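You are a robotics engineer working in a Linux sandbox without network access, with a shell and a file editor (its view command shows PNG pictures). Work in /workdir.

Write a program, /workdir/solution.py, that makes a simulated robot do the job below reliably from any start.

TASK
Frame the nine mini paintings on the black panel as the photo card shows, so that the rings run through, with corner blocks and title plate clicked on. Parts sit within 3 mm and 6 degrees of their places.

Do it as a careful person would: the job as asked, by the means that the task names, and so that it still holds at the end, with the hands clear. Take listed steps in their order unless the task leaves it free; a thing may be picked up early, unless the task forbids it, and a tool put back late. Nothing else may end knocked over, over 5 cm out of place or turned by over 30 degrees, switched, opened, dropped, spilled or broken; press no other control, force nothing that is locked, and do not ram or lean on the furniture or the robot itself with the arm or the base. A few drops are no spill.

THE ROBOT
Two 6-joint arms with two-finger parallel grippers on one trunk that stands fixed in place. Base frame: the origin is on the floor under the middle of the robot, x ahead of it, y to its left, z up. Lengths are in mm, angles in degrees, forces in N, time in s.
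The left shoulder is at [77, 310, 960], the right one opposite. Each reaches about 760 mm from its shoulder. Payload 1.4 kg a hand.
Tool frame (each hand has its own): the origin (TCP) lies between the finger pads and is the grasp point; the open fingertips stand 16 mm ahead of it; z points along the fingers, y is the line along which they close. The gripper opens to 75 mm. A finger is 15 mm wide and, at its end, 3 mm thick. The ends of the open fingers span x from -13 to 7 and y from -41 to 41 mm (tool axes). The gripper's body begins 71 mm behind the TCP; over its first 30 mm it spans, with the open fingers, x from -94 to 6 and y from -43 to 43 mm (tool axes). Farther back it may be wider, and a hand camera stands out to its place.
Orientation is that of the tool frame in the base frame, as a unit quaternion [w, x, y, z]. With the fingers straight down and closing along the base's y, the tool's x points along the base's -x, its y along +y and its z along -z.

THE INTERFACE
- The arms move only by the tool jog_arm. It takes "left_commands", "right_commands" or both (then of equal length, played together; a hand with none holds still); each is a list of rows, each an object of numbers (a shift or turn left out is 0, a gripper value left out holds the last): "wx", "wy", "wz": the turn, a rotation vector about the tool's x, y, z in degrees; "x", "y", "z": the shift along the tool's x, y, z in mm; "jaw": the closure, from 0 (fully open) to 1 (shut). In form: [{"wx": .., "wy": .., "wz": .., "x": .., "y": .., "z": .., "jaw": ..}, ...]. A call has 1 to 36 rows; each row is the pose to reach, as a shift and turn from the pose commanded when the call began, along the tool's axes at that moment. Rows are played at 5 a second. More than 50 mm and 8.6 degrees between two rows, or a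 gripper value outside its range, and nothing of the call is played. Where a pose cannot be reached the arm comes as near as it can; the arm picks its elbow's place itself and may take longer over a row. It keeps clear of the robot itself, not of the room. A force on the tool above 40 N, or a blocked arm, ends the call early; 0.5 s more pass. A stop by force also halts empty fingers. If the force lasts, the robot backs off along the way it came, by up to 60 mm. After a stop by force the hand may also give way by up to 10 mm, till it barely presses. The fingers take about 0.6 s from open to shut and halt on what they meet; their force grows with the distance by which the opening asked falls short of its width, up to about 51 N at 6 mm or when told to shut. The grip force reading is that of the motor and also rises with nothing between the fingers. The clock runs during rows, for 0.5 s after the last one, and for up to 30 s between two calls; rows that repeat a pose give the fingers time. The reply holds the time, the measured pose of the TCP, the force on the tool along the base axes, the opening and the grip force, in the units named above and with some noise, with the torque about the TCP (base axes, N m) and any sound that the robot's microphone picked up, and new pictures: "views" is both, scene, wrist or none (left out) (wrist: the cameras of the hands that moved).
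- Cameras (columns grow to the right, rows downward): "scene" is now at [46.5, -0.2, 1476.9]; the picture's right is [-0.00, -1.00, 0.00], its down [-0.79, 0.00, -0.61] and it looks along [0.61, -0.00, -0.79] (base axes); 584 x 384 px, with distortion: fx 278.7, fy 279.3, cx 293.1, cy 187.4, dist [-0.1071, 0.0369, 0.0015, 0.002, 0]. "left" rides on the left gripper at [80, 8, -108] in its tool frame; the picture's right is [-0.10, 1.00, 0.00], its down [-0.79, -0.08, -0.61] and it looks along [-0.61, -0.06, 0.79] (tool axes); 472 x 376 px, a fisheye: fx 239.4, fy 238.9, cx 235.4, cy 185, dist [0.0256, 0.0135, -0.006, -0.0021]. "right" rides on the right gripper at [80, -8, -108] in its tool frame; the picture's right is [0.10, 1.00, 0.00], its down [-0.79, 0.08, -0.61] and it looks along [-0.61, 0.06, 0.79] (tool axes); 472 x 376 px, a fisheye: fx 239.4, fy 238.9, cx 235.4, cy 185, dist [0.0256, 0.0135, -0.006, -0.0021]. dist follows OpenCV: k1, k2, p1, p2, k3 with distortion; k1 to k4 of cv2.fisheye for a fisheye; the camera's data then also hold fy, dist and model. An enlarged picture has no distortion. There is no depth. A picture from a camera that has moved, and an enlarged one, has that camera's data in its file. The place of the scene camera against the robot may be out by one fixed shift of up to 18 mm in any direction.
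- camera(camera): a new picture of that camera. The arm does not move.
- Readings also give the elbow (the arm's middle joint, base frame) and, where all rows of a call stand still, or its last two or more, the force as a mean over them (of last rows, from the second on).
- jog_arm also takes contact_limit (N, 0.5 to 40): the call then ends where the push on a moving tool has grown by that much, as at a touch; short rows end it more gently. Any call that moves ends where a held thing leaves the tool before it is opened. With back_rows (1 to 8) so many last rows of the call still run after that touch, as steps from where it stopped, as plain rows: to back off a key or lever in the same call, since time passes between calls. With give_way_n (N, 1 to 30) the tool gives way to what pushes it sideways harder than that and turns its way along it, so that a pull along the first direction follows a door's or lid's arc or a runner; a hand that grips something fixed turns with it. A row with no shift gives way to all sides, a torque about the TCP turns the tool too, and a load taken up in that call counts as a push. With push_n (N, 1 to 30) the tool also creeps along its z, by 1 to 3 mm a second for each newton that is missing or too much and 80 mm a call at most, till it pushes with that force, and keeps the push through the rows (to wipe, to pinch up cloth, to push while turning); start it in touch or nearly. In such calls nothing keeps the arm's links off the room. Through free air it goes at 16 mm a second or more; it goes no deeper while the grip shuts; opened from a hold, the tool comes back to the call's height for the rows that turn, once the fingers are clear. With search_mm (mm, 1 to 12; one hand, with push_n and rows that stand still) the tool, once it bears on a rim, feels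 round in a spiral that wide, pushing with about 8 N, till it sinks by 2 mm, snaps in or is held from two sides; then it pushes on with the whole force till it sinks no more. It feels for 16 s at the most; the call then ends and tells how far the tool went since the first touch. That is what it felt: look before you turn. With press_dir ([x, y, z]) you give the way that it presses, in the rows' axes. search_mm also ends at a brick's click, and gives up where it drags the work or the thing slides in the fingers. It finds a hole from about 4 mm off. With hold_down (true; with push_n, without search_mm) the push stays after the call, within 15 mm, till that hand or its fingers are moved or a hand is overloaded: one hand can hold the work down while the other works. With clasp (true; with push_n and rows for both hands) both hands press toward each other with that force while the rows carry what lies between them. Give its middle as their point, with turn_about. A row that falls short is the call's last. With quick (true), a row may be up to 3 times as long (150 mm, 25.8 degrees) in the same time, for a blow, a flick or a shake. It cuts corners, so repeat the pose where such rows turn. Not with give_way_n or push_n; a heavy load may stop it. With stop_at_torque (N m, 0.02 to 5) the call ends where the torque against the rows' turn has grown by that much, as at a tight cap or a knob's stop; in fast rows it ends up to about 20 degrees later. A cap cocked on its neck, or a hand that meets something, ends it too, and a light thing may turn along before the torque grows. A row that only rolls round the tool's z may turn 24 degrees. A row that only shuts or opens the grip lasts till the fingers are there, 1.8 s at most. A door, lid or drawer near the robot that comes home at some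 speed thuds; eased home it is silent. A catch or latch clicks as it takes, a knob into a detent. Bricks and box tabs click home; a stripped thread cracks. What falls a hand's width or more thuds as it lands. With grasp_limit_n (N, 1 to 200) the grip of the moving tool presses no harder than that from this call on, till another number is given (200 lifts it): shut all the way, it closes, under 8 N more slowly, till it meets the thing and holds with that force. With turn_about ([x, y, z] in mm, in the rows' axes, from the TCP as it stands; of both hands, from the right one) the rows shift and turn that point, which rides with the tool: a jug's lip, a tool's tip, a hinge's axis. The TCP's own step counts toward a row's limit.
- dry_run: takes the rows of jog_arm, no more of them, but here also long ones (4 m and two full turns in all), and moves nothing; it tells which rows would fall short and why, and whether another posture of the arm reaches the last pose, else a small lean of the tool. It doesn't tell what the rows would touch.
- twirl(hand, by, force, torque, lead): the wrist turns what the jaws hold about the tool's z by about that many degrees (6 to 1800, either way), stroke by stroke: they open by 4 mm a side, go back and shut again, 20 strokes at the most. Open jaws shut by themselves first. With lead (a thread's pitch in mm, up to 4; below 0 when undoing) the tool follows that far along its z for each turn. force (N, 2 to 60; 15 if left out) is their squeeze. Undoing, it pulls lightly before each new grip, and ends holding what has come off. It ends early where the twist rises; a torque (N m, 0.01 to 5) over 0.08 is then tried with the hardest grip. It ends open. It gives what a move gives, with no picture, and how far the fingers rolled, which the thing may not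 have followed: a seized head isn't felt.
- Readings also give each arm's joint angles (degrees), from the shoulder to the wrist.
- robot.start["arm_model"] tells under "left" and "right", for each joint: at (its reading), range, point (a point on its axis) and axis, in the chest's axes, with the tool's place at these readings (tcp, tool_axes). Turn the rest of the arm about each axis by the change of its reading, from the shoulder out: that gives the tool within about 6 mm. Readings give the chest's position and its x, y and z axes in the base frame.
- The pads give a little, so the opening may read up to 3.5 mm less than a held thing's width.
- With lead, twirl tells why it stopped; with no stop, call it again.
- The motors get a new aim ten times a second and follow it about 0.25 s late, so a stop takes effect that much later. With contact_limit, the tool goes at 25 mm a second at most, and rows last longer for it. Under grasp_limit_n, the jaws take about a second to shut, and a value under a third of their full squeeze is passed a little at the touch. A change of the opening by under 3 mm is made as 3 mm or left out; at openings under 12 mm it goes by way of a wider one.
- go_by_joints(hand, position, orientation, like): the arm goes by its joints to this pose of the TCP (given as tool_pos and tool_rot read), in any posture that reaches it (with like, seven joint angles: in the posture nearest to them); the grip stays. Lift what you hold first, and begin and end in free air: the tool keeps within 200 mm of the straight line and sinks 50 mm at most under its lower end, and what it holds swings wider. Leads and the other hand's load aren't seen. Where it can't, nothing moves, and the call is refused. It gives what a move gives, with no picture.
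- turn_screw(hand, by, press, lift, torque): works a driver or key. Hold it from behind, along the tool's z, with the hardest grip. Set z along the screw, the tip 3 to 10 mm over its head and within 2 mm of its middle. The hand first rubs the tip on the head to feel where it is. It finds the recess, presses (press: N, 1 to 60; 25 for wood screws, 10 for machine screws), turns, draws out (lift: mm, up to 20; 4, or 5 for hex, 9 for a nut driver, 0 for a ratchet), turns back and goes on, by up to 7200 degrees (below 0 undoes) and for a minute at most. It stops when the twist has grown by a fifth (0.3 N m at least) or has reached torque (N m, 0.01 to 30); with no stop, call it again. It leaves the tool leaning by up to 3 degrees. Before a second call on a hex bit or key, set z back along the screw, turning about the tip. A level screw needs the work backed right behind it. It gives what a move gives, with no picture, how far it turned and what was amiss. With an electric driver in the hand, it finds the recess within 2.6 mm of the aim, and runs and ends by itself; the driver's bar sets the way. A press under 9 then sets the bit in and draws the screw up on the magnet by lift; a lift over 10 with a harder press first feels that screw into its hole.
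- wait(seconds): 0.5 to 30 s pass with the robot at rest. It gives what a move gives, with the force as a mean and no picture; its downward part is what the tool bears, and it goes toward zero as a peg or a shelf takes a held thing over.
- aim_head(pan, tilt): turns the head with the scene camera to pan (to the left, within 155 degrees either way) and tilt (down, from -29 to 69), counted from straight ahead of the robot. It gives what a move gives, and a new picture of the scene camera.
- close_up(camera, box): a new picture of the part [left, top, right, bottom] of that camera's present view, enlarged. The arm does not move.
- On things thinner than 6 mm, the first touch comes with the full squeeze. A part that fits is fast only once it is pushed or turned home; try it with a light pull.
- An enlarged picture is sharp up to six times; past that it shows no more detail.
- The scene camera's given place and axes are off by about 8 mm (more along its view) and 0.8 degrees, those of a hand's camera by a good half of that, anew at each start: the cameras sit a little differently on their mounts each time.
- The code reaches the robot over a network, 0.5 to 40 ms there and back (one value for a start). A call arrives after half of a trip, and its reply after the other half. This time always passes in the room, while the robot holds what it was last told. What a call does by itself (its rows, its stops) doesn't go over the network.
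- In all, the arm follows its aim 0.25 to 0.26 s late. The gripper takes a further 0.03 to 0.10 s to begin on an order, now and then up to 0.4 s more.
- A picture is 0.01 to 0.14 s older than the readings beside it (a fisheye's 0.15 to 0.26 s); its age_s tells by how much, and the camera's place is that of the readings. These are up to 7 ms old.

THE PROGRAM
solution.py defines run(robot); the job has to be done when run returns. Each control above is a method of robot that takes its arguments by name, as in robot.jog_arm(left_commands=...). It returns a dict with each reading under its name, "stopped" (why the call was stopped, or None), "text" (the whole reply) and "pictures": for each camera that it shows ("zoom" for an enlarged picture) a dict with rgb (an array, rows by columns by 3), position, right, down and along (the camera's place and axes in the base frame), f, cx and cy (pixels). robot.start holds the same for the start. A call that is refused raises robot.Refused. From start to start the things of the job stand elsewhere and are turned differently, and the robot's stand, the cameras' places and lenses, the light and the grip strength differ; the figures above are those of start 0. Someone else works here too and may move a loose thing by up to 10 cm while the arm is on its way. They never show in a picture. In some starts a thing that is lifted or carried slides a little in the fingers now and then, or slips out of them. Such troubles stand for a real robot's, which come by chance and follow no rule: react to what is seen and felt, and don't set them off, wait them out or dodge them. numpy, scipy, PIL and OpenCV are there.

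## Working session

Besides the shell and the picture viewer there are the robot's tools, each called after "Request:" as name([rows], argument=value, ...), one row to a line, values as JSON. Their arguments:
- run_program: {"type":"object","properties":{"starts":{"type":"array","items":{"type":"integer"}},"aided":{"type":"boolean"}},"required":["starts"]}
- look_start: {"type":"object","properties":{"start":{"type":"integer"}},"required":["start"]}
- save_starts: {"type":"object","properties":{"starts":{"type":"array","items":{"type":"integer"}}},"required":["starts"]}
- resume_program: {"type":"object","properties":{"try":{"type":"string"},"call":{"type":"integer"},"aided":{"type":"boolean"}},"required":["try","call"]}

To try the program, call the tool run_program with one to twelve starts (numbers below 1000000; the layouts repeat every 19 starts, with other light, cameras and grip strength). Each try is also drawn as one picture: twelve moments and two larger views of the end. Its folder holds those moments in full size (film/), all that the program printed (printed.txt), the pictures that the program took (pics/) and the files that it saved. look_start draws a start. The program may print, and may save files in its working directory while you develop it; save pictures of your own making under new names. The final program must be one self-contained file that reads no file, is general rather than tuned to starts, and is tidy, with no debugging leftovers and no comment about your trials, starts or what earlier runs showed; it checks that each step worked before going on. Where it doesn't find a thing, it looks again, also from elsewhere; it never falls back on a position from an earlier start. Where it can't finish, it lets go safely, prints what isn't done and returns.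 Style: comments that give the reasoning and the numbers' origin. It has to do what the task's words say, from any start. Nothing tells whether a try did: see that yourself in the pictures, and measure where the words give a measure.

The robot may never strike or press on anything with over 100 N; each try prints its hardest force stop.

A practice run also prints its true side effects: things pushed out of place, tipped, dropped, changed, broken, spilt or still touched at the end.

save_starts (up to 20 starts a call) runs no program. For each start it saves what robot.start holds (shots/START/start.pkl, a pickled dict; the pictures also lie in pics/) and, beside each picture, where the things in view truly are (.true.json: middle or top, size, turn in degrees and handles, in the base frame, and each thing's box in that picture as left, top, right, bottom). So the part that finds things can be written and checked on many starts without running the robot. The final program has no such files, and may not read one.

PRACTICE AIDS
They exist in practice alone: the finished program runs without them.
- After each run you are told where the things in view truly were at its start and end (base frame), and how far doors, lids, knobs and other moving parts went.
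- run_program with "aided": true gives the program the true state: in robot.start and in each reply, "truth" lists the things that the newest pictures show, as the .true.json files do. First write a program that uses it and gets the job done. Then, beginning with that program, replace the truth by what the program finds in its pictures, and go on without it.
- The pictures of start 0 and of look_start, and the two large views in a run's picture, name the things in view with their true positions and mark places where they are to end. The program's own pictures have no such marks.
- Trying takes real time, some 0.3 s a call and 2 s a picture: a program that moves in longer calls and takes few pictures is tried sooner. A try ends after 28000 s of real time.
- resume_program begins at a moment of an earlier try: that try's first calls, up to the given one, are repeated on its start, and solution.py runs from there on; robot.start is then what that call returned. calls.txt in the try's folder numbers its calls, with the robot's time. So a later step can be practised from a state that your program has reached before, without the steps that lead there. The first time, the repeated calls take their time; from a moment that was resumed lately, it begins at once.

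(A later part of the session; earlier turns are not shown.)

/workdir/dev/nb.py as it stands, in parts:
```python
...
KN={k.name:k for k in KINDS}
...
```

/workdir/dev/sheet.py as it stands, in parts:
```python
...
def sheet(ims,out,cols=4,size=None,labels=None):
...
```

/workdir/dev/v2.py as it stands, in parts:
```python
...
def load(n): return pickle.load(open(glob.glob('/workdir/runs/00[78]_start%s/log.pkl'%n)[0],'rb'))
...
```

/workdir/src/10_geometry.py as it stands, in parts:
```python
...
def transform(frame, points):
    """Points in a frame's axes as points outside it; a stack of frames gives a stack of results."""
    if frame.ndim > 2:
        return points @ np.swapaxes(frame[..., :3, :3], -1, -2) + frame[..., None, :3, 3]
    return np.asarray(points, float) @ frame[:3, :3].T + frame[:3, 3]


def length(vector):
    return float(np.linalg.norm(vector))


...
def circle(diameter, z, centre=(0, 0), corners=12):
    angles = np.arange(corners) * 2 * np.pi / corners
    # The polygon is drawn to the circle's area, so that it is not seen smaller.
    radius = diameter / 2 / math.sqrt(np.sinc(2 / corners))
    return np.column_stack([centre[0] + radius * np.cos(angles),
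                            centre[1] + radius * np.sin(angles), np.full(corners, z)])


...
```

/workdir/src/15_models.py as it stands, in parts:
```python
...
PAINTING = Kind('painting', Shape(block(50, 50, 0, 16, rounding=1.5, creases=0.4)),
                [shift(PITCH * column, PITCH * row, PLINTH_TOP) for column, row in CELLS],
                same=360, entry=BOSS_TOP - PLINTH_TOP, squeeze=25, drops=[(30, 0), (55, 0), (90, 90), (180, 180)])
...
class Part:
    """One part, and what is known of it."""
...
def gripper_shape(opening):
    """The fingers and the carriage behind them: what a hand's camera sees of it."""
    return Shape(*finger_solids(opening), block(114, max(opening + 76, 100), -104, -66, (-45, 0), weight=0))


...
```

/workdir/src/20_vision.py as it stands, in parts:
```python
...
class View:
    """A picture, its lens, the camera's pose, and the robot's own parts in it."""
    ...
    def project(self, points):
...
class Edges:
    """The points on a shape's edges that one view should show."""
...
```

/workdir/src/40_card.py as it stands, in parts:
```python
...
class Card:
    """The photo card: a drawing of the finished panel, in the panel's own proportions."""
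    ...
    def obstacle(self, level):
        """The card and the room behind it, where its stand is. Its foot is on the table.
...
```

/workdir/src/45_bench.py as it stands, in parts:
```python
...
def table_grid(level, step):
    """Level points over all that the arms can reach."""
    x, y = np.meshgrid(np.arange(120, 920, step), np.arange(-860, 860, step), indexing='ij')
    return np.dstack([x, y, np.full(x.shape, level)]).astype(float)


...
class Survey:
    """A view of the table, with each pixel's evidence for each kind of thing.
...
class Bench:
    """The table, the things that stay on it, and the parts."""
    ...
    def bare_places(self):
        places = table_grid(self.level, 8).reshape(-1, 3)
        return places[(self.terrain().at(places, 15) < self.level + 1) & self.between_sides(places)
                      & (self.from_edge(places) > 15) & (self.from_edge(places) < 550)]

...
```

```bash
cd /workdir && for s in 96 97 98 99 1016 1029; do echo == $s; grep -n -E "TUMBLED|survey|TROUBLE" runs/039_start$s/trace.txt | cut -c1-150; done; cat dev/nb.py dev/st.py dev/lib.py dev/sheet.py
```

```text
== 96
4:  11     7 survey 18 new 18 panel [572.5 128.  771.9] -92.1 edge [306.5 125.6 760.3]
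63: 142   203 TUMBLED
64: 148   203 survey 14 new [] panel [572.6 128.  771.9] -92.1 edge [306.5 125.6 760.3]
66: 153   214 survey 14 new [] panel [572.6 128.  771.9] -92.1 edge [306.5 125.6 760.3]
68: 158   222 survey 14 new [] panel [572.6 128.  771.9] -92.1 edge [306.5 125.6 760.3]
70: 163   228 survey 14 new [] panel [572.6 128.  771.9] -92.1 edge [306.5 125.6 760.3]
72: 168   232 survey 14 new [] panel [572.6 128.  771.9] -92.1 edge [306.5 125.6 760.3]
74: 174   243 survey 14 new [] panel [572.6 128.  771.9] -92.1 edge [306.5 125.6 760.3]
76: 179   249 survey 14 new [] panel [572.6 128.  771.9] -92.1 edge [306.5 125.6 760.3]
78: 184   254 survey 14 new [] panel [572.6 128.  771.9] -92.1 edge [306.5 125.6 760.3]
80: 189   259 survey 14 new [] panel [572.6 128.  771.9] -92.1 edge [306.5 125.6 760.3]
== 97
4:  11     7 survey 18 new 18 panel [542.4  64.2 775. ] -90.2 edge [253.4  66.7 763.4]
69: 150   222 TROUBLE something lies where the painting 4 was to go
73: 159   242 TUMBLED
74: 165   242 survey 14 new [] panel [542.4  64.2 775. ] -90.2 edge [253.4  66.7 763.4]
76: 170   251 survey 14 new [] panel [542.4  64.2 775. ] -90.2 edge [253.4  66.7 763.4]
78: 175   258 survey 14 new [] panel [542.4  64.2 775. ] -90.2 edge [253.4  66.7 763.4]
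80: 180   265 survey 14 new [] panel [542.4  64.2 775. ] -90.2 edge [253.4  66.7 763.4]
82: 185   270 survey 14 new [] panel [542.4  64.2 775. ] -90.2 edge [253.4  66.7 763.4]
84: 191   280 survey 14 new [] panel [542.4  64.2 775. ] -90.2 edge [253.4  66.7 763.4]
86: 196   285 survey 14 new [] panel [542.4  64.2 775. ] -90.2 edge [253.4  66.7 763.4]
88: 201   290 survey 14 new [] panel [542.4  64.2 775. ] -90.2 edge [253.4  66.7 763.4]
90: 206   296 survey 14 new [] panel [542.4  64.2 775. ] -90.2 edge [253.4  66.7 763.4]
== 98
5:  11     7 survey 18 new 18 panel [527.5 -87.1 764.3] -90.3 edge [254.6 -84.7 752.7]
73: 156   248 TUMBLED
74: 162   248 survey 13 new [] panel [527.5 -87.1 764.3] -90.3 edge [254.6 -84.7 752.7]
76: 167   260 survey 13 new [] panel [527.5 -87.1 764.3] -90.3 edge [254.6 -84.7 752.7]
78: 172   268 survey 13 new [] panel [527.5 -87.1 764.3] -90.3 edge [254.6 -84.7 752.7]
80: 177   278 survey 13 new [] panel [527.5 -87.1 764.3] -90.3 edge [254.6 -84.7 752.7]
82: 182   287 survey 13 new [] panel [527.5 -87.1 764.3] -90.3 edge [254.6 -84.7 752.7]
84: 188   299 survey 13 new [] panel [527.5 -87.1 764.3] -90.3 edge [254.6 -84.7 752.7]
86: 193   303 survey 13 new [] panel [527.5 -87.1 764.3] -90.3 edge [254.6 -84.7 752.7]
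88: 198   308 survey 13 new [] panel [527.5 -87.1 764.3] -90.3 edge [254.6 -84.7 752.7]
90: 203   313 survey 13 new [] panel [527.5 -87.1 764.3] -90.3 edge [254.6 -84.7 752.7]
== 99
3:  11     6 survey 18 new 18 panel [590.4 -57.9 746.5] -90.1 edge [305.4 -57.9 734.9]
68: 156   241 TUMBLED
69: 162   241 survey 13 new [] panel [590.4 -57.9 746.5] -90.1 edge [305.4 -57.9 734.9]
71: 167   253 survey 13 new [] panel [590.4 -57.9 746.5] -90.1 edge [305.4 -57.9 734.9]
73: 172   261 survey 13 new [] panel [590.4 -57.9 746.5] -90.1 edge [305.4 -57.9 734.9]
75: 177   269 survey 13 new [] panel [590.4 -57.9 746.5] -90.1 edge [305.4 -57.9 734.9]
77: 182   279 survey 13 new [] panel [590.4 -57.9 746.5] -90.1 edge [305.4 -57.9 734.9]
79: 188   294 survey 13 new [] panel [590.4 -57.9 746.5] -90.1 edge [305.4 -57.9 734.9]
81: 193   302 survey 13 new [] panel [590.4 -57.9 746.5] -90.1 edge [305.4 -57.9 734.9]
83: 198   307 survey 13 new [] panel [590.4 -57.9 746.5] -90.1 edge [305.4 -57.9 734.9]
85: 203   318 survey 13 new [] panel [590.4 -57.9 746.5] -90.1 edge [305.4 -57.9 734.9]
== 1016
3:  11     7 survey 18 new 18 panel [ 581.2 -165.5  761.8] -86.7 edge [ 301.2 -165.5  750.2]
36:  89   141 TUMBLED
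37:  95   141 survey 16 new [] panel [ 581.3 -165.5  761.8] -86.7 edge [ 301.2 -165.5  750.2]
39: 100   152 survey 16 new [] panel [ 581.3 -165.5  761.8] -86.7 edge [ 301.2 -165.5  750.2]
41: 105   161 survey 16 new [] panel [ 581.3 -165.5  761.8] -86.7 edge [ 301.2 -165.5  750.2]
43: 110   168 survey 16 new [] panel [ 581.3 -165.5  761.8] -86.7 edge [ 301.2 -165.5  750.2]
45: 115   177 survey 16 new [] panel [ 581.3 -165.5  761.8] -86.7 edge [ 301.2 -165.5  750.2]
47: 121   190 survey 16 new [] panel [ 581.3 -165.5  761.8] -86.7 edge [ 301.2 -165.5  750.2]
49: 126   198 survey 16 new [] panel [ 581.3 -165.5  761.8] -86.7 edge [ 301.2 -165.5  750.2]
51: 131   206 survey 16 new [] panel [ 581.3 -165.5  761.8] -86.7 edge [ 301.2 -165.5  750.2]
53: 136   216 survey 16 new [] panel [ 581.3 -165.5  761.8] -86.7 edge [ 301.2 -165.5  750.2]
== 1029
2:  11     7 survey 18 new 18 panel [529.7 -84.  746.1] -90.6 edge [256.8 -81.7 734.5]
43: 102   158 TROUBLE the painting 5 is not where it was
70: 158   238 TUMBLED
71: 164   238 survey 13 new ['painting 5'] panel [529.7 -84.1 746.1] -90.6 edge [256.8 -81.7 734.5]
73: 169   252 survey 13 new [] panel [529.7 -84.1 746.1] -90.6 edge [256.8 -81.7 734.5]
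75: 174   262 survey 13 new [] panel [529.7 -84.1 746.1] -90.6 edge [256.8 -81.7 734.5]
77: 179   268 survey 13 new [] panel [529.7 -84.1 746.1] -90.6 edge [256.8 -81.7 734.5]
79: 184   273 survey 13 new [] panel [529.7 -84.1 746.1] -90.6 edge [256.8 -81.7 734.5]
81: 190   284 survey 13 new [] panel [529.7 -84.1 746.1] -90.6 edge [256.8 -81.7 734.5]
83: 195   292 survey 13 new [] panel [529.7 -84.1 746.1] -90.6 edge [256.8 -81.7 734.5]
85: 200   300 survey 13 new [] panel [529.7 -84.1 746.1] -90.6 edge [256.8 -81.7 734.5]
87: 205   308 survey 13 new [] panel [529.7 -84.1 746.1] -90.6 edge [256.8 -81.7 734.5]
from lib import *
class FR:
    def __init__(s): s.start=pickle.load(open('/workdir/shots/0/start.pkl','rb'))
arms=[Arm(FR(),n) for n in('left','right')]
def bare(panel=(420,-60)):
    b=Bench.__new__(Bench); b.level=740.; b.panel=shift(*panel,751.6)@turn(z=-90); b.edge=shift(280,0,740); b.sides=[-800,800]; b.span=[-650,650]
    b.stand=(Shape(block(200,200,-40,4,(0,100))),shift(900,0,740)@turn(z=-90)@turn(x=70)); b.boards=[]; b.parts=[]; b.misses=[]; b.hints=[]; b.origin=b.handle=None
    return b
def lean_of(t): return math.degrees(math.acos(-t[2,2]))
KN={k.name:k for k in KINDS}
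def load_states(run):
    import os
    f='/workdir/runs/%s/states.pkl'%run
    return pickle.load(open(f if os.path.exists(f) else '/tmp/rp_%s/states.pkl'%run,'rb'))
def state(run,call=None):
    S=load_states(run); s=S[-1] if call is None else [x for x in S if x['call']<=call][-1]
    b=Bench.__new__(Bench)
    for k in('panel','edge','boards','level','span','sides','origin','handle'): setattr(b,k,s[k])
    b.card=Card.__new__(Card); b.card.__dict__.update(s['card'])
    b.hints=[]; b.stand=(Shape(Solid(s['stand'][0])),s['stand'][1]); b.misses=[(KN[k],p) for k,p in s['misses']]; b.parts=[]
    for d in s['parts']:
        p=Part(KN[d['kind']],d['pose']); p.__dict__.update({k:v for k,v in d.items() if k!='kind'}); b.parts.append(p)
    A=[Arm(FR(),n) for n in('left','right')]
    for a,d in zip(A,s['arms']): a.__dict__.update(d)
    return b,A
from fin import *
KN={k.name:k for k in KINDS}
_cards={}
def card_of(run):
    if run not in _cards:
        N=names(run)
        for i,n in enumerate(N[:40]):
            if 'zoom' in n and i and 'scene' in N[i-1] and pic(run,n)['f']>900:
                q=pic(run,n); _cards[run]=Card.find(View(q,given_pose(q)))
                if _cards[run]: break
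    return _cards.get(run)
def states(run): return pickle.load(open('states/%s.pkl'%run,'rb'))
def view_at(e): return View(dict(rgb=cv2.imdecode(e['image'],1),f=e['f'],cx=e['centre'][0],cy=e['centre'][1]),e['camera'])
def bench_at(run,s,sv=None):
    b=Bench.__new__(Bench); b.card=card_of(run)
    for k in('panel','edge','boards','level','span'): setattr(b,k,s[k])
    b.hints=[]; b.span=list(b.span); b.stand=(Shape(Solid(s['stand'][0])),s['stand'][1]); b.misses=[(KN[k],p) for k,p in s['misses']]; b.parts=[]
    for d in s['parts']:
        p=Part(KN[d['kind']],d['pose'],d['cell']); p.seat,p.home,p.clicked,p.looks=d['seat'],d['home'],d['clicked'],d['looks']; b.parts.append(p)
    if sv is not None and 'find_sides' in globals(): b.sides=find_sides(sv,b.edge)
    return b
RUNS=sorted(os.path.basename(f)[:-4] for f in glob.glob('states/*.pkl'))
def head_survey(v,level=750): return Survey(v,table_grid(level,8)[25:85,45:170])
def firsts():
    """first head views: (name, view, card)"""
    import sv as _s
    from v2 import load
    for n in range(19,38):
        v=_s.scene(n); L=load(n); p=[e['reply']['pictures']['zoom'] for e in L['log'] if e['tag']=='card'][0]; c=Card.find(View(p,given_pose(p)))
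        if c is None:
            p=[e['reply']['pictures']['scene'] for e in L['log'] if e['tag']=='head'][0]
            p=dict(p,rgb=cv2.undistort(p['rgb'],np.array([[p['f'],0,p['cx']],[0,p['f'],p['cy']],[0,0,1]]),np.array(p['dist'])),model=None); c=Card.find(View(p,given_pose(p)))
        yield n,v,c
    for d in sorted(glob.glob('../runs/01[3678]*')):
        run=os.path.basename(d); p=stitched([pic(run,n) for n in surveys(run)[0]]); yield int(run.split('start')[1]),View(p,given_pose(p)),card_of(run)
def first_bench(v,c,find=True):
    sv=head_survey(v); f=find_panel(sv,PANEL,750,45); fix=turn_about(turn_onto(f.pose[:3,2],Z_AXIS),v.camera[:3,3]); v.camera=fix@v.camera
    c.frame=fix@c.frame; b=Bench(sv,fix@f.pose,c)
    if find: b.find_parts(sv)
    return sv,b
import glob,pickle,json,sys,time
for _f in sorted(glob.glob('/workdir/src/*.py')):
    exec(compile(open(_f).read(),_f,'exec'))
from sheet import sheet
np.set_printoptions(suppress=True,linewidth=170,precision=2)
def draw(view,items,others=(),scale=1.0):
    im=cv2.resize(view.image[:,:,::-1].astype(np.uint8),None,fx=scale,fy=scale,interpolation=cv2.INTER_CUBIC)
    for shape,frame in items:
        e=Edges(view,shape,frame,[o for o in others if o[1] is not frame],spacing=5)
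        for p,r in zip(e.pixels,e.rim):
            cv2.circle(im,tuple(int(v) for v in np.round(((p+0.5)*scale-0.5)*16)),14,(0,255,0) if r else (255,0,255),-1,cv2.LINE_AA,4)
    return im
def tool_of(r,h):
    q=r[h+'_tool_rot']
    return pose(Rotation.from_quat([q[1],q[2],q[3],q[0]]).as_matrix(),r[h+'_tool_pos'])
import cv2,numpy as np,sys
def sheet(ims,out,cols=4,size=None,labels=None):
    ims=[cv2.imread(i) if isinstance(i,str) else i for i in ims]
    if size: ims=[cv2.resize(i,None,fx=size/max(i.shape[:2]),fy=size/max(i.shape[:2]),interpolation=cv2.INTER_AREA if size<max(i.shape[:2]) else cv2.INTER_CUBIC) for i in ims]
    H=max(i.shape[0] for i in ims); W=max(i.shape[1] for i in ims)
    cols=min(cols,len(ims)); rows=-(-len(ims)//cols)
    o=np.zeros((rows*H,cols*W,3),np.uint8)
    for k,i in enumerate(ims):
        y,x=k//cols*H,k%cols*W
        o[y:y+i.shape[0],x:x+i.shape[1]]=i
        cv2.putText(o,str(labels[k] if labels else k),(x+3,y+16),0,0.55,(0,0,255),2)
    cv2.imwrite(out,o)
if __name__=='__main__':
    sheet(sys.argv[4:],sys.argv[1],int(sys.argv[2]),int(sys.argv[3]) or None,[f.split('/')[-1][:-4] for f in sys.argv[4:]])
```

```bash
cd /workdir && cat src/50_plan.py
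```

```text
# ----------------------------------------------------------------------------
# Planning: which hand takes a part how, and where it has to be set down on
# the way. Costs are in rough units of risk; a fresh grip costs REGRIP.
# ----------------------------------------------------------------------------

REGRIP = 4.0
HOVER = 40.0            # a hand has to reach this far above each grip, too
LEANS = np.arange(-40, 56, 5)
CORNER_DROP = 4.0       # a corner block is let go this high, as the fingertips come down on the rails


class Grasp:
    """A tool pose in a thing's frame. A lean above zero lowers the camera."""

    def __init__(self, frame, width, lean, cost=0.0, fit_to_seat=True):
        self.frame, self.width, self.lean, self.cost, self.fit_to_seat = frame, width, lean, cost, fit_to_seat


def pinch(height, depth, floor, lean):
    """The tool with its tips `depth` past a point on the z axis, but no lower than `floor`."""
    sin, cos = abs(math.sin(math.radians(lean))), math.cos(math.radians(lean))
    half = (FINGER_FRONT - FINGER[-1][1]) / 2
    if cos > 0.3:
        depth = min(depth, (height - floor - half * sin) / cos)
    return shift(z=height) @ turn(y=180 - lean) @ shift(half - FINGER_FRONT, 0, depth - FINGER_TIP)


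def all_grasps():
    """Grips across the middle for exact work, and off the middle for things at the end of the reach."""
    grasps = {kind: [] for kind in KINDS}
    for lean in LEANS:
        for yaw, (offset, floor, cost) in itertools.product((0, 90, 180, 270), ((0, 4, 0), (0, 9, 2), (-16, 4, 2))):
            frame = turn(z=yaw) @ shift(offset) @ pinch(9.5, 7, floor, lean)
            grasps[PAINTING].append(Grasp(frame, 50, lean, cost, offset == 0))
            if floor == 4:  # for one that lies face down
                grasps[PAINTING].append(Grasp(PAINTING.flip @ frame, 50, lean, cost, False))
        for yaw, offset in itertools.product((0, 180), (0, -26, 26)):
            frame = turn(z=yaw) @ shift(offset) @ pinch(7.5, 5, 2.5, lean)
            grasps[PLATE].append(Grasp(frame, 22, lean, abs(offset) / 12, offset == 0))
        # 25 mm off the middle of a rail, its near end comes into the camera's view.
        for yaw, offset in itertools.product((0, 180), (-80, -55, -25, 15, 55, 80)):
            frame = turn(z=yaw) @ shift(offset) @ pinch(19, 6, 10, lean)
            cost = abs(offset + 25) / 50 + (offset / 60) ** 2
            grasps[RAIL].append(Grasp(frame, 20, lean, cost))
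            if abs(lean) <= 30 and lean % 10 == 0:  # for a rail on its side, or upside down
                along = turn(z=yaw) @ shift(offset)
                sideways = shift(z=13) @ turn(x=-90) @ along @ pinch(6, 4, 0.5, lean)
                grasps[RAIL] += [Grasp(sideways, 26, lean, cost, False),
                                 Grasp(turn(x=180) @ along @ pinch(-4, 5, -10, lean), 20, lean, cost, False)]
    for lean, yaw in itertools.product(range(-50, 51, 10), (0, 180)):  # for a painting on its edge
        edge = shift(z=8) @ turn(x=-90) @ turn(z=yaw)
        grasps[PAINTING] += [Grasp(edge @ turn(z=90) @ pinch(height, 5, -20, lean), 50, lean, 0, False) for height in (0, 17)]
        grasps[PAINTING].append(Grasp(edge @ pinch(19, 4, 0, lean), 16, lean, 1.5, False))
    for lean, yaw in itertools.product(range(-175, 181, 5), (0, 90, 180, 270)):
        if lean % 10 == 0 or abs(lean) < 60:
            grasps[CORNER].append(Grasp(turn(z=yaw) @ pinch(30.75, 9, 0, lean), 34, lean, 0, False))
        if -15 <= lean <= 35:  # the camera sees the stem, and the tips stay high enough over the rails
            grasps[CORNER].append(Grasp(turn(z=yaw) @ pinch(30.75, 9, 22.5, lean), 34, lean, 0.1))
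        if 30 <= lean < 60:
            grasps[CORNER].append(Grasp(turn(z=yaw) @ shift(-10) @ pinch(30.75, 9, 0, lean), 34, lean, 1.5, False))
    return grasps


GRASPS = all_grasps()


@functools.lru_cache(maxsize=None)
def hand_points(opening):
    """The fingers' ends, whose place is well known, and the rest of the hand."""
    points = gripper_points(opening)
    return points[points[:, 2] > -30], points[points[:, 2] <= -30]


def clear_of(terrain, tools, opening, margin):
    """Whether the hand can come down to these poses. Its body needs more room than its tips."""
    tips, body = (transform(tools, points) for points in hand_points(round(opening)))
    return (terrain.gap(tips, margin) > 0) & (terrain.gap(body, 3 + 3 * margin) > 4 * margin)


def crowding(terrain, tools, width):
    """Nothing where 8 mm are free beside each finger, too much where there are not even 3."""
    return np.where(clear_of(terrain, tools, width + 6, 1), 1.2 * ~clear_of(terrain, tools, width + 16, 3), np.inf)


def angles_to(tools, other):
    return np.degrees(np.arccos(np.clip(((tools[..., :3, :3] * other[:3, :3]).sum(axis=(-1, -2)) - 1) / 2, -1, 1)))


def strain(arm, tools):
    """The cost of these poses for an arm: near its limits it cannot correct its aim."""
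    read = shift(*-arm.errors[10:13]) @ tools
    room = np.minimum(Posture(arm.base, read).room, Posture(arm.base, shift(z=HOVER) @ read).room + 2)
    lean = np.degrees(np.arccos(np.clip(-tools[..., 2, 2], -1, 1)))
    costs = np.where(room < 3, np.inf, np.maximum(14 - room, 0) ** 2 / 40 + (lean / 30) ** 2)
    for failure in arm.failures:  # what has failed is not the first choice again
        near = np.linalg.norm(tools[..., :2, 3] - failure[:2, 3], axis=-1) < 25
        costs = costs + near * (0.7 + 1.5 * (angles_to(tools, failure) < 15))
    return costs


def grasp_costs(arms, terrain, frame, grasps):
    """The cost of each grasp on a thing at this pose, one row for each arm."""
    tools = frame @ np.array([grasp.frame for grasp in grasps])
    costs = np.array([strain(arm, tools) for arm in arms])
    widths = np.array([grasp.width for grasp in grasps])
    for width in set(widths):
        some = np.flatnonzero((widths == width) & (costs < np.inf).any(axis=0))
        costs[:, some] += crowding(terrain, tools[some], width)
    return costs


class Step:
    """One pick and put, or one nudge. The goal is given in the panel's frame if it is a seat."""

    def __init__(self, cost, part, arm=None, grasp=None, goal=None, seat=None, rest=None, push=None):
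        self.cost, self.part, self.arm, self.grasp = cost, part, arm, grasp
        self.goal, self.seat, self.rest, self.push = goal, seat, rest, push


class Spots:
    """Level places with room around them, and the ways to set one part down there."""

    def __init__(self, arms, bench, part, kept_free):
        kind, self.arms, self.grasps = part.kind, arms, GRASPS[part.kind]
        self.terrain, taken = bench.terrain(part), Terrain(bench.things(part) + kept_free, bench.level)
        places = table_grid(0, 35).reshape(-1, 3)
        places = places[bench.within(places, 45) & (places[:, 0] < 640)]
        self.held, self.rest, risks = [], [], []
        for (held, rest), yaw in itertools.product(kind.drops[:1] if part.is_upright() else kind.drops, range(0, 360, 30)):
            room = 0 if np.allclose(held, rest) else 2.5  # for the finger under a part that is to tip over
            held, rest = (self.grounded(kind, turn(z=yaw) @ frame) for frame in (held, rest))
            points = places[:, None] + transform(held, kind.skin[::3])
            level = taken.at(points, -6).min(axis=1)
            fine = ((taken.at(points, 9).max(axis=1) < level + 0.5) & (level < bench.level + BOARD_THICKNESS + 0.5)
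                    & bench.within(points, 12).all(axis=1))
            for (x, y, _), z in zip(places[fine], level[fine]):
                self.held.append(shift(x, y, z + room) @ held)
                self.rest.append(shift(x, y, z) @ rest)
                # Tipping over is less sure than setting down, and by the edge a slip ends on the floor.
                risks.append(REGRIP * (2 if room else 1) + max(110 - bench.from_edge(self.rest[-1][:3, 3]), 0) / 30)
        self.risks = np.float32(risks)
        self.put, self.take = (self.rough_costs(frames) for frames in (self.held, self.rest))
        self.checked = set()

    @staticmethod
    def grounded(kind, frame):
        frame = frame @ shift(*-kind.middle)
        return shift(z=-transform(frame, kind.skin)[:, 2].min()) @ frame

    def rough_costs(self, frames):
        """Costs by place, arm and grasp, with only the table top in the way."""
        grips = np.array([grasp.frame for grasp in self.grasps])
        bodies = np.array([transform(grasp.frame, hand_points(grasp.width + 6)[1]) for grasp in self.grasps])
        costs = np.full((len(frames), len(self.arms), len(grips)), np.inf, np.float32)
        for tilt, indices in itertools.groupby(range(len(frames)), lambda index: tuple(frames[index][2, :3].round(3))):
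            some, able = np.array(list(indices)), np.flatnonzero((bodies @ tilt).min(axis=1) > -20)
            for chunk in np.array_split(some, 1 + len(some) // 400):
                tools = np.array([frames[index] for index in chunk])[:, None] @ grips[able]
                for row, arm in enumerate(self.arms):
                    costs[chunk[:, None], row, able] = strain(arm, tools)
        return costs

    def check(self, index):
        """Puts the true costs of a place in for its rough ones. Tells whether that was done before."""
        if index in self.checked:
            return True
        self.checked.add(index)
        self.put[index], self.take[index] = (grasp_costs(self.arms, self.terrain, frames[index], self.grasps)
                                             for frames in (self.held, self.rest))
        return False

    def route(self, first, last, stops):
        """The cheapest way with this many stops: its cost, and its first arm, grasp and place.

        `first` and `last` hold the costs of taking the part and of seating it, by arm and
        grasp. Without `last` the way ends at its last stop.
        """
        own = np.array([grasp.cost for grasp in self.grasps], np.float32)
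        while self.held:
            ahead, choices = last, []
            for _ in range(stops):
                takes = self.take + own + (0 if ahead is None else np.float32(ahead))
                takes = takes.reshape(len(takes), -1)
                onward = self.put + (takes.min(axis=1) + self.risks)[:, None, None]
                ahead = onward.min(axis=0)
                choices.append((onward.argmin(axis=0), takes.argmin(axis=1)))
            total = first + ahead
            grip, places = total.argmin(), []
            if total.min() == np.inf:
                break
            for place_for, grip_for in reversed(choices):
                places.append(place_for.flat[grip])
                grip = grip_for[places[-1]]
            if all([self.check(place) for place in places]):
                return (total.min(), *np.unravel_index(total.argmin(), total.shape), places[0])
        return np.inf, 0, 0, None


class Nudge:
    """A stroke of the shut fingers that moves a part along the table. With a pivot it swings the part."""

    PRESS = 10.0    # sent this much too low, the leaning hand presses with about 3 N

    def __init__(self, tools, way, press, pivot, cost):
        self.tools, self.way, self.press, self.pivot, self.cost = np.array(tools), way, press, pivot, cost
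        self.lever = None if pivot is None else np.cross(self.tools[0, :3] @ (0, 0, FINGER_TIP, 1) - pivot, way)[2]
        self.longest = 120 if pivot is None else int(min(120, 0.8 * abs(self.lever)))

    def motion(self, distance):
        if self.pivot is None:
            return shift(*self.way * distance)
        return turn_about((0, 0, math.degrees(distance / self.lever)), self.pivot)


def nudges(part, bearing, terrain):
    """The strokes for fingers that lean along this bearing.

    Rolled a quarter turn, the camera is clear of the table at any lean, and the hand
    reaches 60 mm farther than it can grip. It draws a part by pressing on its far top
    edge, which also keeps it from toppling; on a flat top the fingers' smooth backs
    only slide. A long part is swung by drawing or pushing one of its ends.
    """
    ahead, aside, _ = rotation((0, 0, bearing)).T
    points, middle = transform(part.pose, part.kind.skin), part.middle()
    across = (points - middle) @ aside
    lengthy = part.kind in (RAIL, PLATE) and np.ptp(across) > 0.8 * part.kind.size[0]
    for share in (0, -0.42, 0.42, -0.25, 0.25) if lengthy else [0]:
        line = share * np.ptp(across)
        under = points[np.abs(across - line) < 8]
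        under = under + np.outer(line - (under - middle) @ aside, aside)
        near = under[(under @ ahead).argmin()]
        pivot = points[(across * share).argmin()] if share else None
        hooks, short_hooks, pokes = [], [], []
        for lean, roll in itertools.product(range(20, 66, 5), (-90, 90)):
            axes = turn(z=bearing) @ turn(y=180 - lean)

            def placed(point, thickness, back):
                return shift(*point) @ axes @ shift(-thickness, 0, back - FINGER_TIP) @ turn(z=roll)

            # A finger is 2.9 mm thick at its tip and tapers by 9 degrees, so 4.2 mm at 8 mm behind it.
            if lean >= 40:
                edge = under[(under @ (axes @ turn(y=-9))[:3, 0]).argmin()]
                hooks.append(placed(edge, 4.2, 8))
                short_hooks.append(placed(edge, 3.4, 3))
            pokes.append(placed((*(near - 10 * ahead)[:2], terrain.at(near) + 2.5), 2.9, 0))
        if abs(share) != 0.25:
            yield Nudge(hooks, -ahead, Nudge.PRESS, pivot, 0)
            yield Nudge(short_hooks, -ahead, Nudge.PRESS, pivot, 3)
        if part.kind is not CORNER:
            yield Nudge(pokes, ahead, 0, pivot, 1)


class Planner:
    """The next step for the bench as it stands."""

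    def __init__(self, bench, arms, sweep=None):
        self.bench, self.arms, self.kept_free = bench, arms, [(sweep, np.eye(4))] if sweep else []
        self.seatings = {}
        # Seats are judged with the frame finished, so that the order of the work blocks none.
        beside = [(part.shape, part.pose) for part in bench.lying() if not bench.on_panel(part)]
        seated = [(kind.shape, bench.panel @ seat) for kind in KINDS for seat in kind.seats]
        self.finished = Terrain(bench.fixtures() + beside + seated, bench.level)

    def takings(self, part):
        """The costs of taking a part, by arm and grasp. One that is held has only the grip that it has."""
        grasps = GRASPS[part.kind]
        if part.grip:
            return np.array([[0 if (arm, grasp) == part.grip else np.inf for grasp in grasps] for arm in self.arms])
        return grasp_costs(self.arms, self.bench.terrain(part), part.pose, grasps) + [grasp.cost for grasp in grasps]

    def seating(self, kind, seat):
        """The ways in which a part fits this seat: (costs by arm and grasp, seat, pose)."""
        if (kind, seat) not in self.seatings:
            grasps, lift = GRASPS[kind], shift(z=CORNER_DROP if kind is CORNER else 0)
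            # The lower the camera, the flatter it sees the seat.
            extra = [(grasp.lean / (20 if grasp.lean > 0 else 35)) ** 2 if grasp.fit_to_seat and -25 <= grasp.lean <= 35
                     else np.inf for grasp in grasps]
            frames = [kind.seats[seat] @ turn(z=yaw) for yaw in range(0, 360, kind.same)]
            self.seatings[kind, seat] = [
                (grasp_costs(self.arms, self.finished, lift @ self.bench.panel @ frame, grasps) + extra, seat, frame)
                for frame in frames]
        return self.seatings[kind, seat]

    def endings(self, part, seats):
        return [way for seat in seats for way in self.seating(part.kind, seat)]

    def direct(self, part, seats):
        """The best way to bring a part to one of these seats with one grip."""
        first, best = self.takings(part), Step(np.inf, part)
        for last, seat, frame in self.endings(part, seats):
            total = first + last
            if total.min() < best.cost:
                arm, grasp = np.unravel_index(total.argmin(), total.shape)
                best = Step(total.min(), part, self.arms[arm], GRASPS[part.kind][grasp], frame, seat)
        return best

    def staged(self, part, seats=()):
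        """The first step of the best way by places on the table: to one of these seats, or only aside."""
        first, best, aside = self.takings(part), Step(np.inf, part), not seats
        last = None if aside else np.min([costs for costs, _, _ in self.endings(part, seats)], axis=0)
        if first.min() < np.inf and (aside or last.min() < np.inf):
            spots = Spots(self.arms, self.bench, part, self.kept_free)
            for stops in (1,) if aside else (1, 2, 3):
                if first.min() + stops * REGRIP < best.cost:
                    cost, arm, grasp, place = spots.route(first, last, stops)
                    if cost < best.cost:
                        best = Step(cost, part, self.arms[arm], GRASPS[part.kind][grasp],
                                    spots.held[place], rest=spots.rest[place])
        return best

    def awkwardness(self, part, terrain, frame):
        """The cost of the best grip on a part at this pose. Where there is none, it grows with the reach that lacks."""
        grasps = GRASPS[part.kind]
        costs = grasp_costs(self.arms, terrain, frame, grasps) + [grasp.cost for grasp in grasps]
        tools = frame @ np.array([grasp.frame for grasp in grasps])
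        room = max(Posture(arm.base, tools[tools[:, 2, 2] < -0.75]).room.max() for arm in self.arms)
        return min(costs.min(), 15 + max(3 - room, 0) / 2)

    def nudged(self, part):
        """The best way to move a part along the table to where it can be gripped, or nearer to that."""
        terrain, points = self.bench.terrain(part), transform(part.pose, part.kind.skin)
        best, now = Step(np.inf, part), self.awkwardness(part, terrain, part.pose)
        ground = terrain.at(points).max() + 1
        for nudge in (nudge for bearing in range(-120, 121, 6) for nudge in nudges(part, bearing, terrain)):
            costs = np.array([strain(arm, nudge.tools) for arm in self.arms])
            for distance in range(0, nudge.longest + 1, 10):
                tools, motion = shift(*nudge.way * distance) @ nudge.tools, nudge.motion(distance)
                able = clear_of(terrain, tools, 0, 1) & np.isfinite([strain(arm, tools) for arm in self.arms])
                costs, moved = np.where(able, costs, np.inf), transform(motion, points)
                if (costs.min() >= best.cost or terrain.at(moved, min(distance // 10, 3)).max() > ground
                        or self.bench.from_edge(moved).min() < 20):
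                    break
                then = self.awkwardness(part, terrain, motion @ part.pose)
                cost = costs.min() + nudge.cost + then + distance / 60
                if then < now - 1 and cost < best.cost:
                    arm, index = np.unravel_index(costs.argmin(), costs.shape)
                    best = Step(cost, part, self.arms[arm], Grasp(inverse(part.pose) @ nudge.tools[index], 0, 0),
                                rest=motion @ part.pose, push=(nudge.way * distance, nudge.press))
        return best

    def next_step(self, parts, seats_for, aside=False, limit=np.inf):
        """The cheapest pick and put for one of these parts, or None. The easy ones go first and make room."""
        for step in sorted((self.direct(part, seats_for(part)) for part in parts), key=lambda step: step.cost):
            seats = seats_for(step.part)
            if step.cost > REGRIP + 1 and (seats or aside):
                step = min(step, self.staged(step.part, () if aside else seats), key=lambda step: step.cost)
            if step.cost < limit:
                return step
        return None

    def next_nudge(self, parts):
        step = min(map(self.nudged, parts), key=lambda step: step.cost, default=None)
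        return step if step and step.cost < np.inf else None
```

```bash
cd /workdir/dev && cat > tb.py <<'E'
from nb import *
import os
def bench_of(s):
    b=Bench.__new__(Bench)
    for k in('panel','edge','boards','level','span','sides','origin','handle'): setattr(b,k,s[k])
    b.span=list(b.span)
    b.card=Card.__new__(Card); b.card.__dict__.update(s['card'])
    b.hints=[]; b.stand=b.card.obstacle(b.level); b.misses=[(KN[k],p) for k,p in s['misses']]; b.parts=[]
    for d in s['parts']:
        p=Part(KN[d['kind']],d['pose']); p.__dict__.update({k:v for k,v in d.items() if k!='kind'}); b.parts.append(p)
    return b
def load_sv(f):
    d=pickle.load(open(f,'rb')); p=dict(d['pic'],rgb=cv2.imdecode(d['pic']['rgb'],1)); b=bench_of(d['state'])
    scr=[(gripper_shape(d['opening']),fr,m) for fr,m in d['screens']]
    v=View(p,d['camera'],scr)
    sv=Survey(v,b.bare_places()) if scr else Survey(v,table_grid(b.level,8)[25:85,45:170])
    return sv,b
def svs(run): return sorted(glob.glob('/workdir/runs/%s/sv_*.pkl'%run))
def tumbled(run): return pickle.load(open('/workdir/runs/%s/tumbled.pkl'%run,'rb'))
def crop(v,pt,items=(),r=55,size=240):
    px=v.project(np.array([pt]))[0]; R=r*v.f/length(pt-v.camera[:3,3]); sc=size/(2*R)
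    M=np.array([[sc,0,size/2-sc*px[0]],[0,sc,size/2-sc*px[1]]]); im=cv2.warpAffine(np.uint8(v.image[:,:,::-1]),M,(size,size),flags=cv2.INTER_CUBIC)
    for shape,frame in items:
        e=Edges(v,shape,frame,[],spacing=4)
        for p,rim in zip(e.pixels,e.rim): cv2.circle(im,tuple(int(x) for x in np.round((M@[*p,1])*16)),14,(0,255,0) if rim else (255,0,255),-1,cv2.LINE_AA,4)
    return im
TR=['039_start%d'%n for n in(96,97,98,99,1016,1029)]
if __name__=='__main__':
    ims=[];lab=[]
    for run in TR:
        sv,b=load_sv(svs(run)[1])
        for P in tumbled(run):
            ims.append(crop(sv.view,transform(P,PAINTING.middle))); lab.append(run[9:]+' %.0f'%P[2,2])
    sheet(ims,'../view/a.jpg',7,None,lab)
E
python3 tb.py
```

```text
(no output)
```

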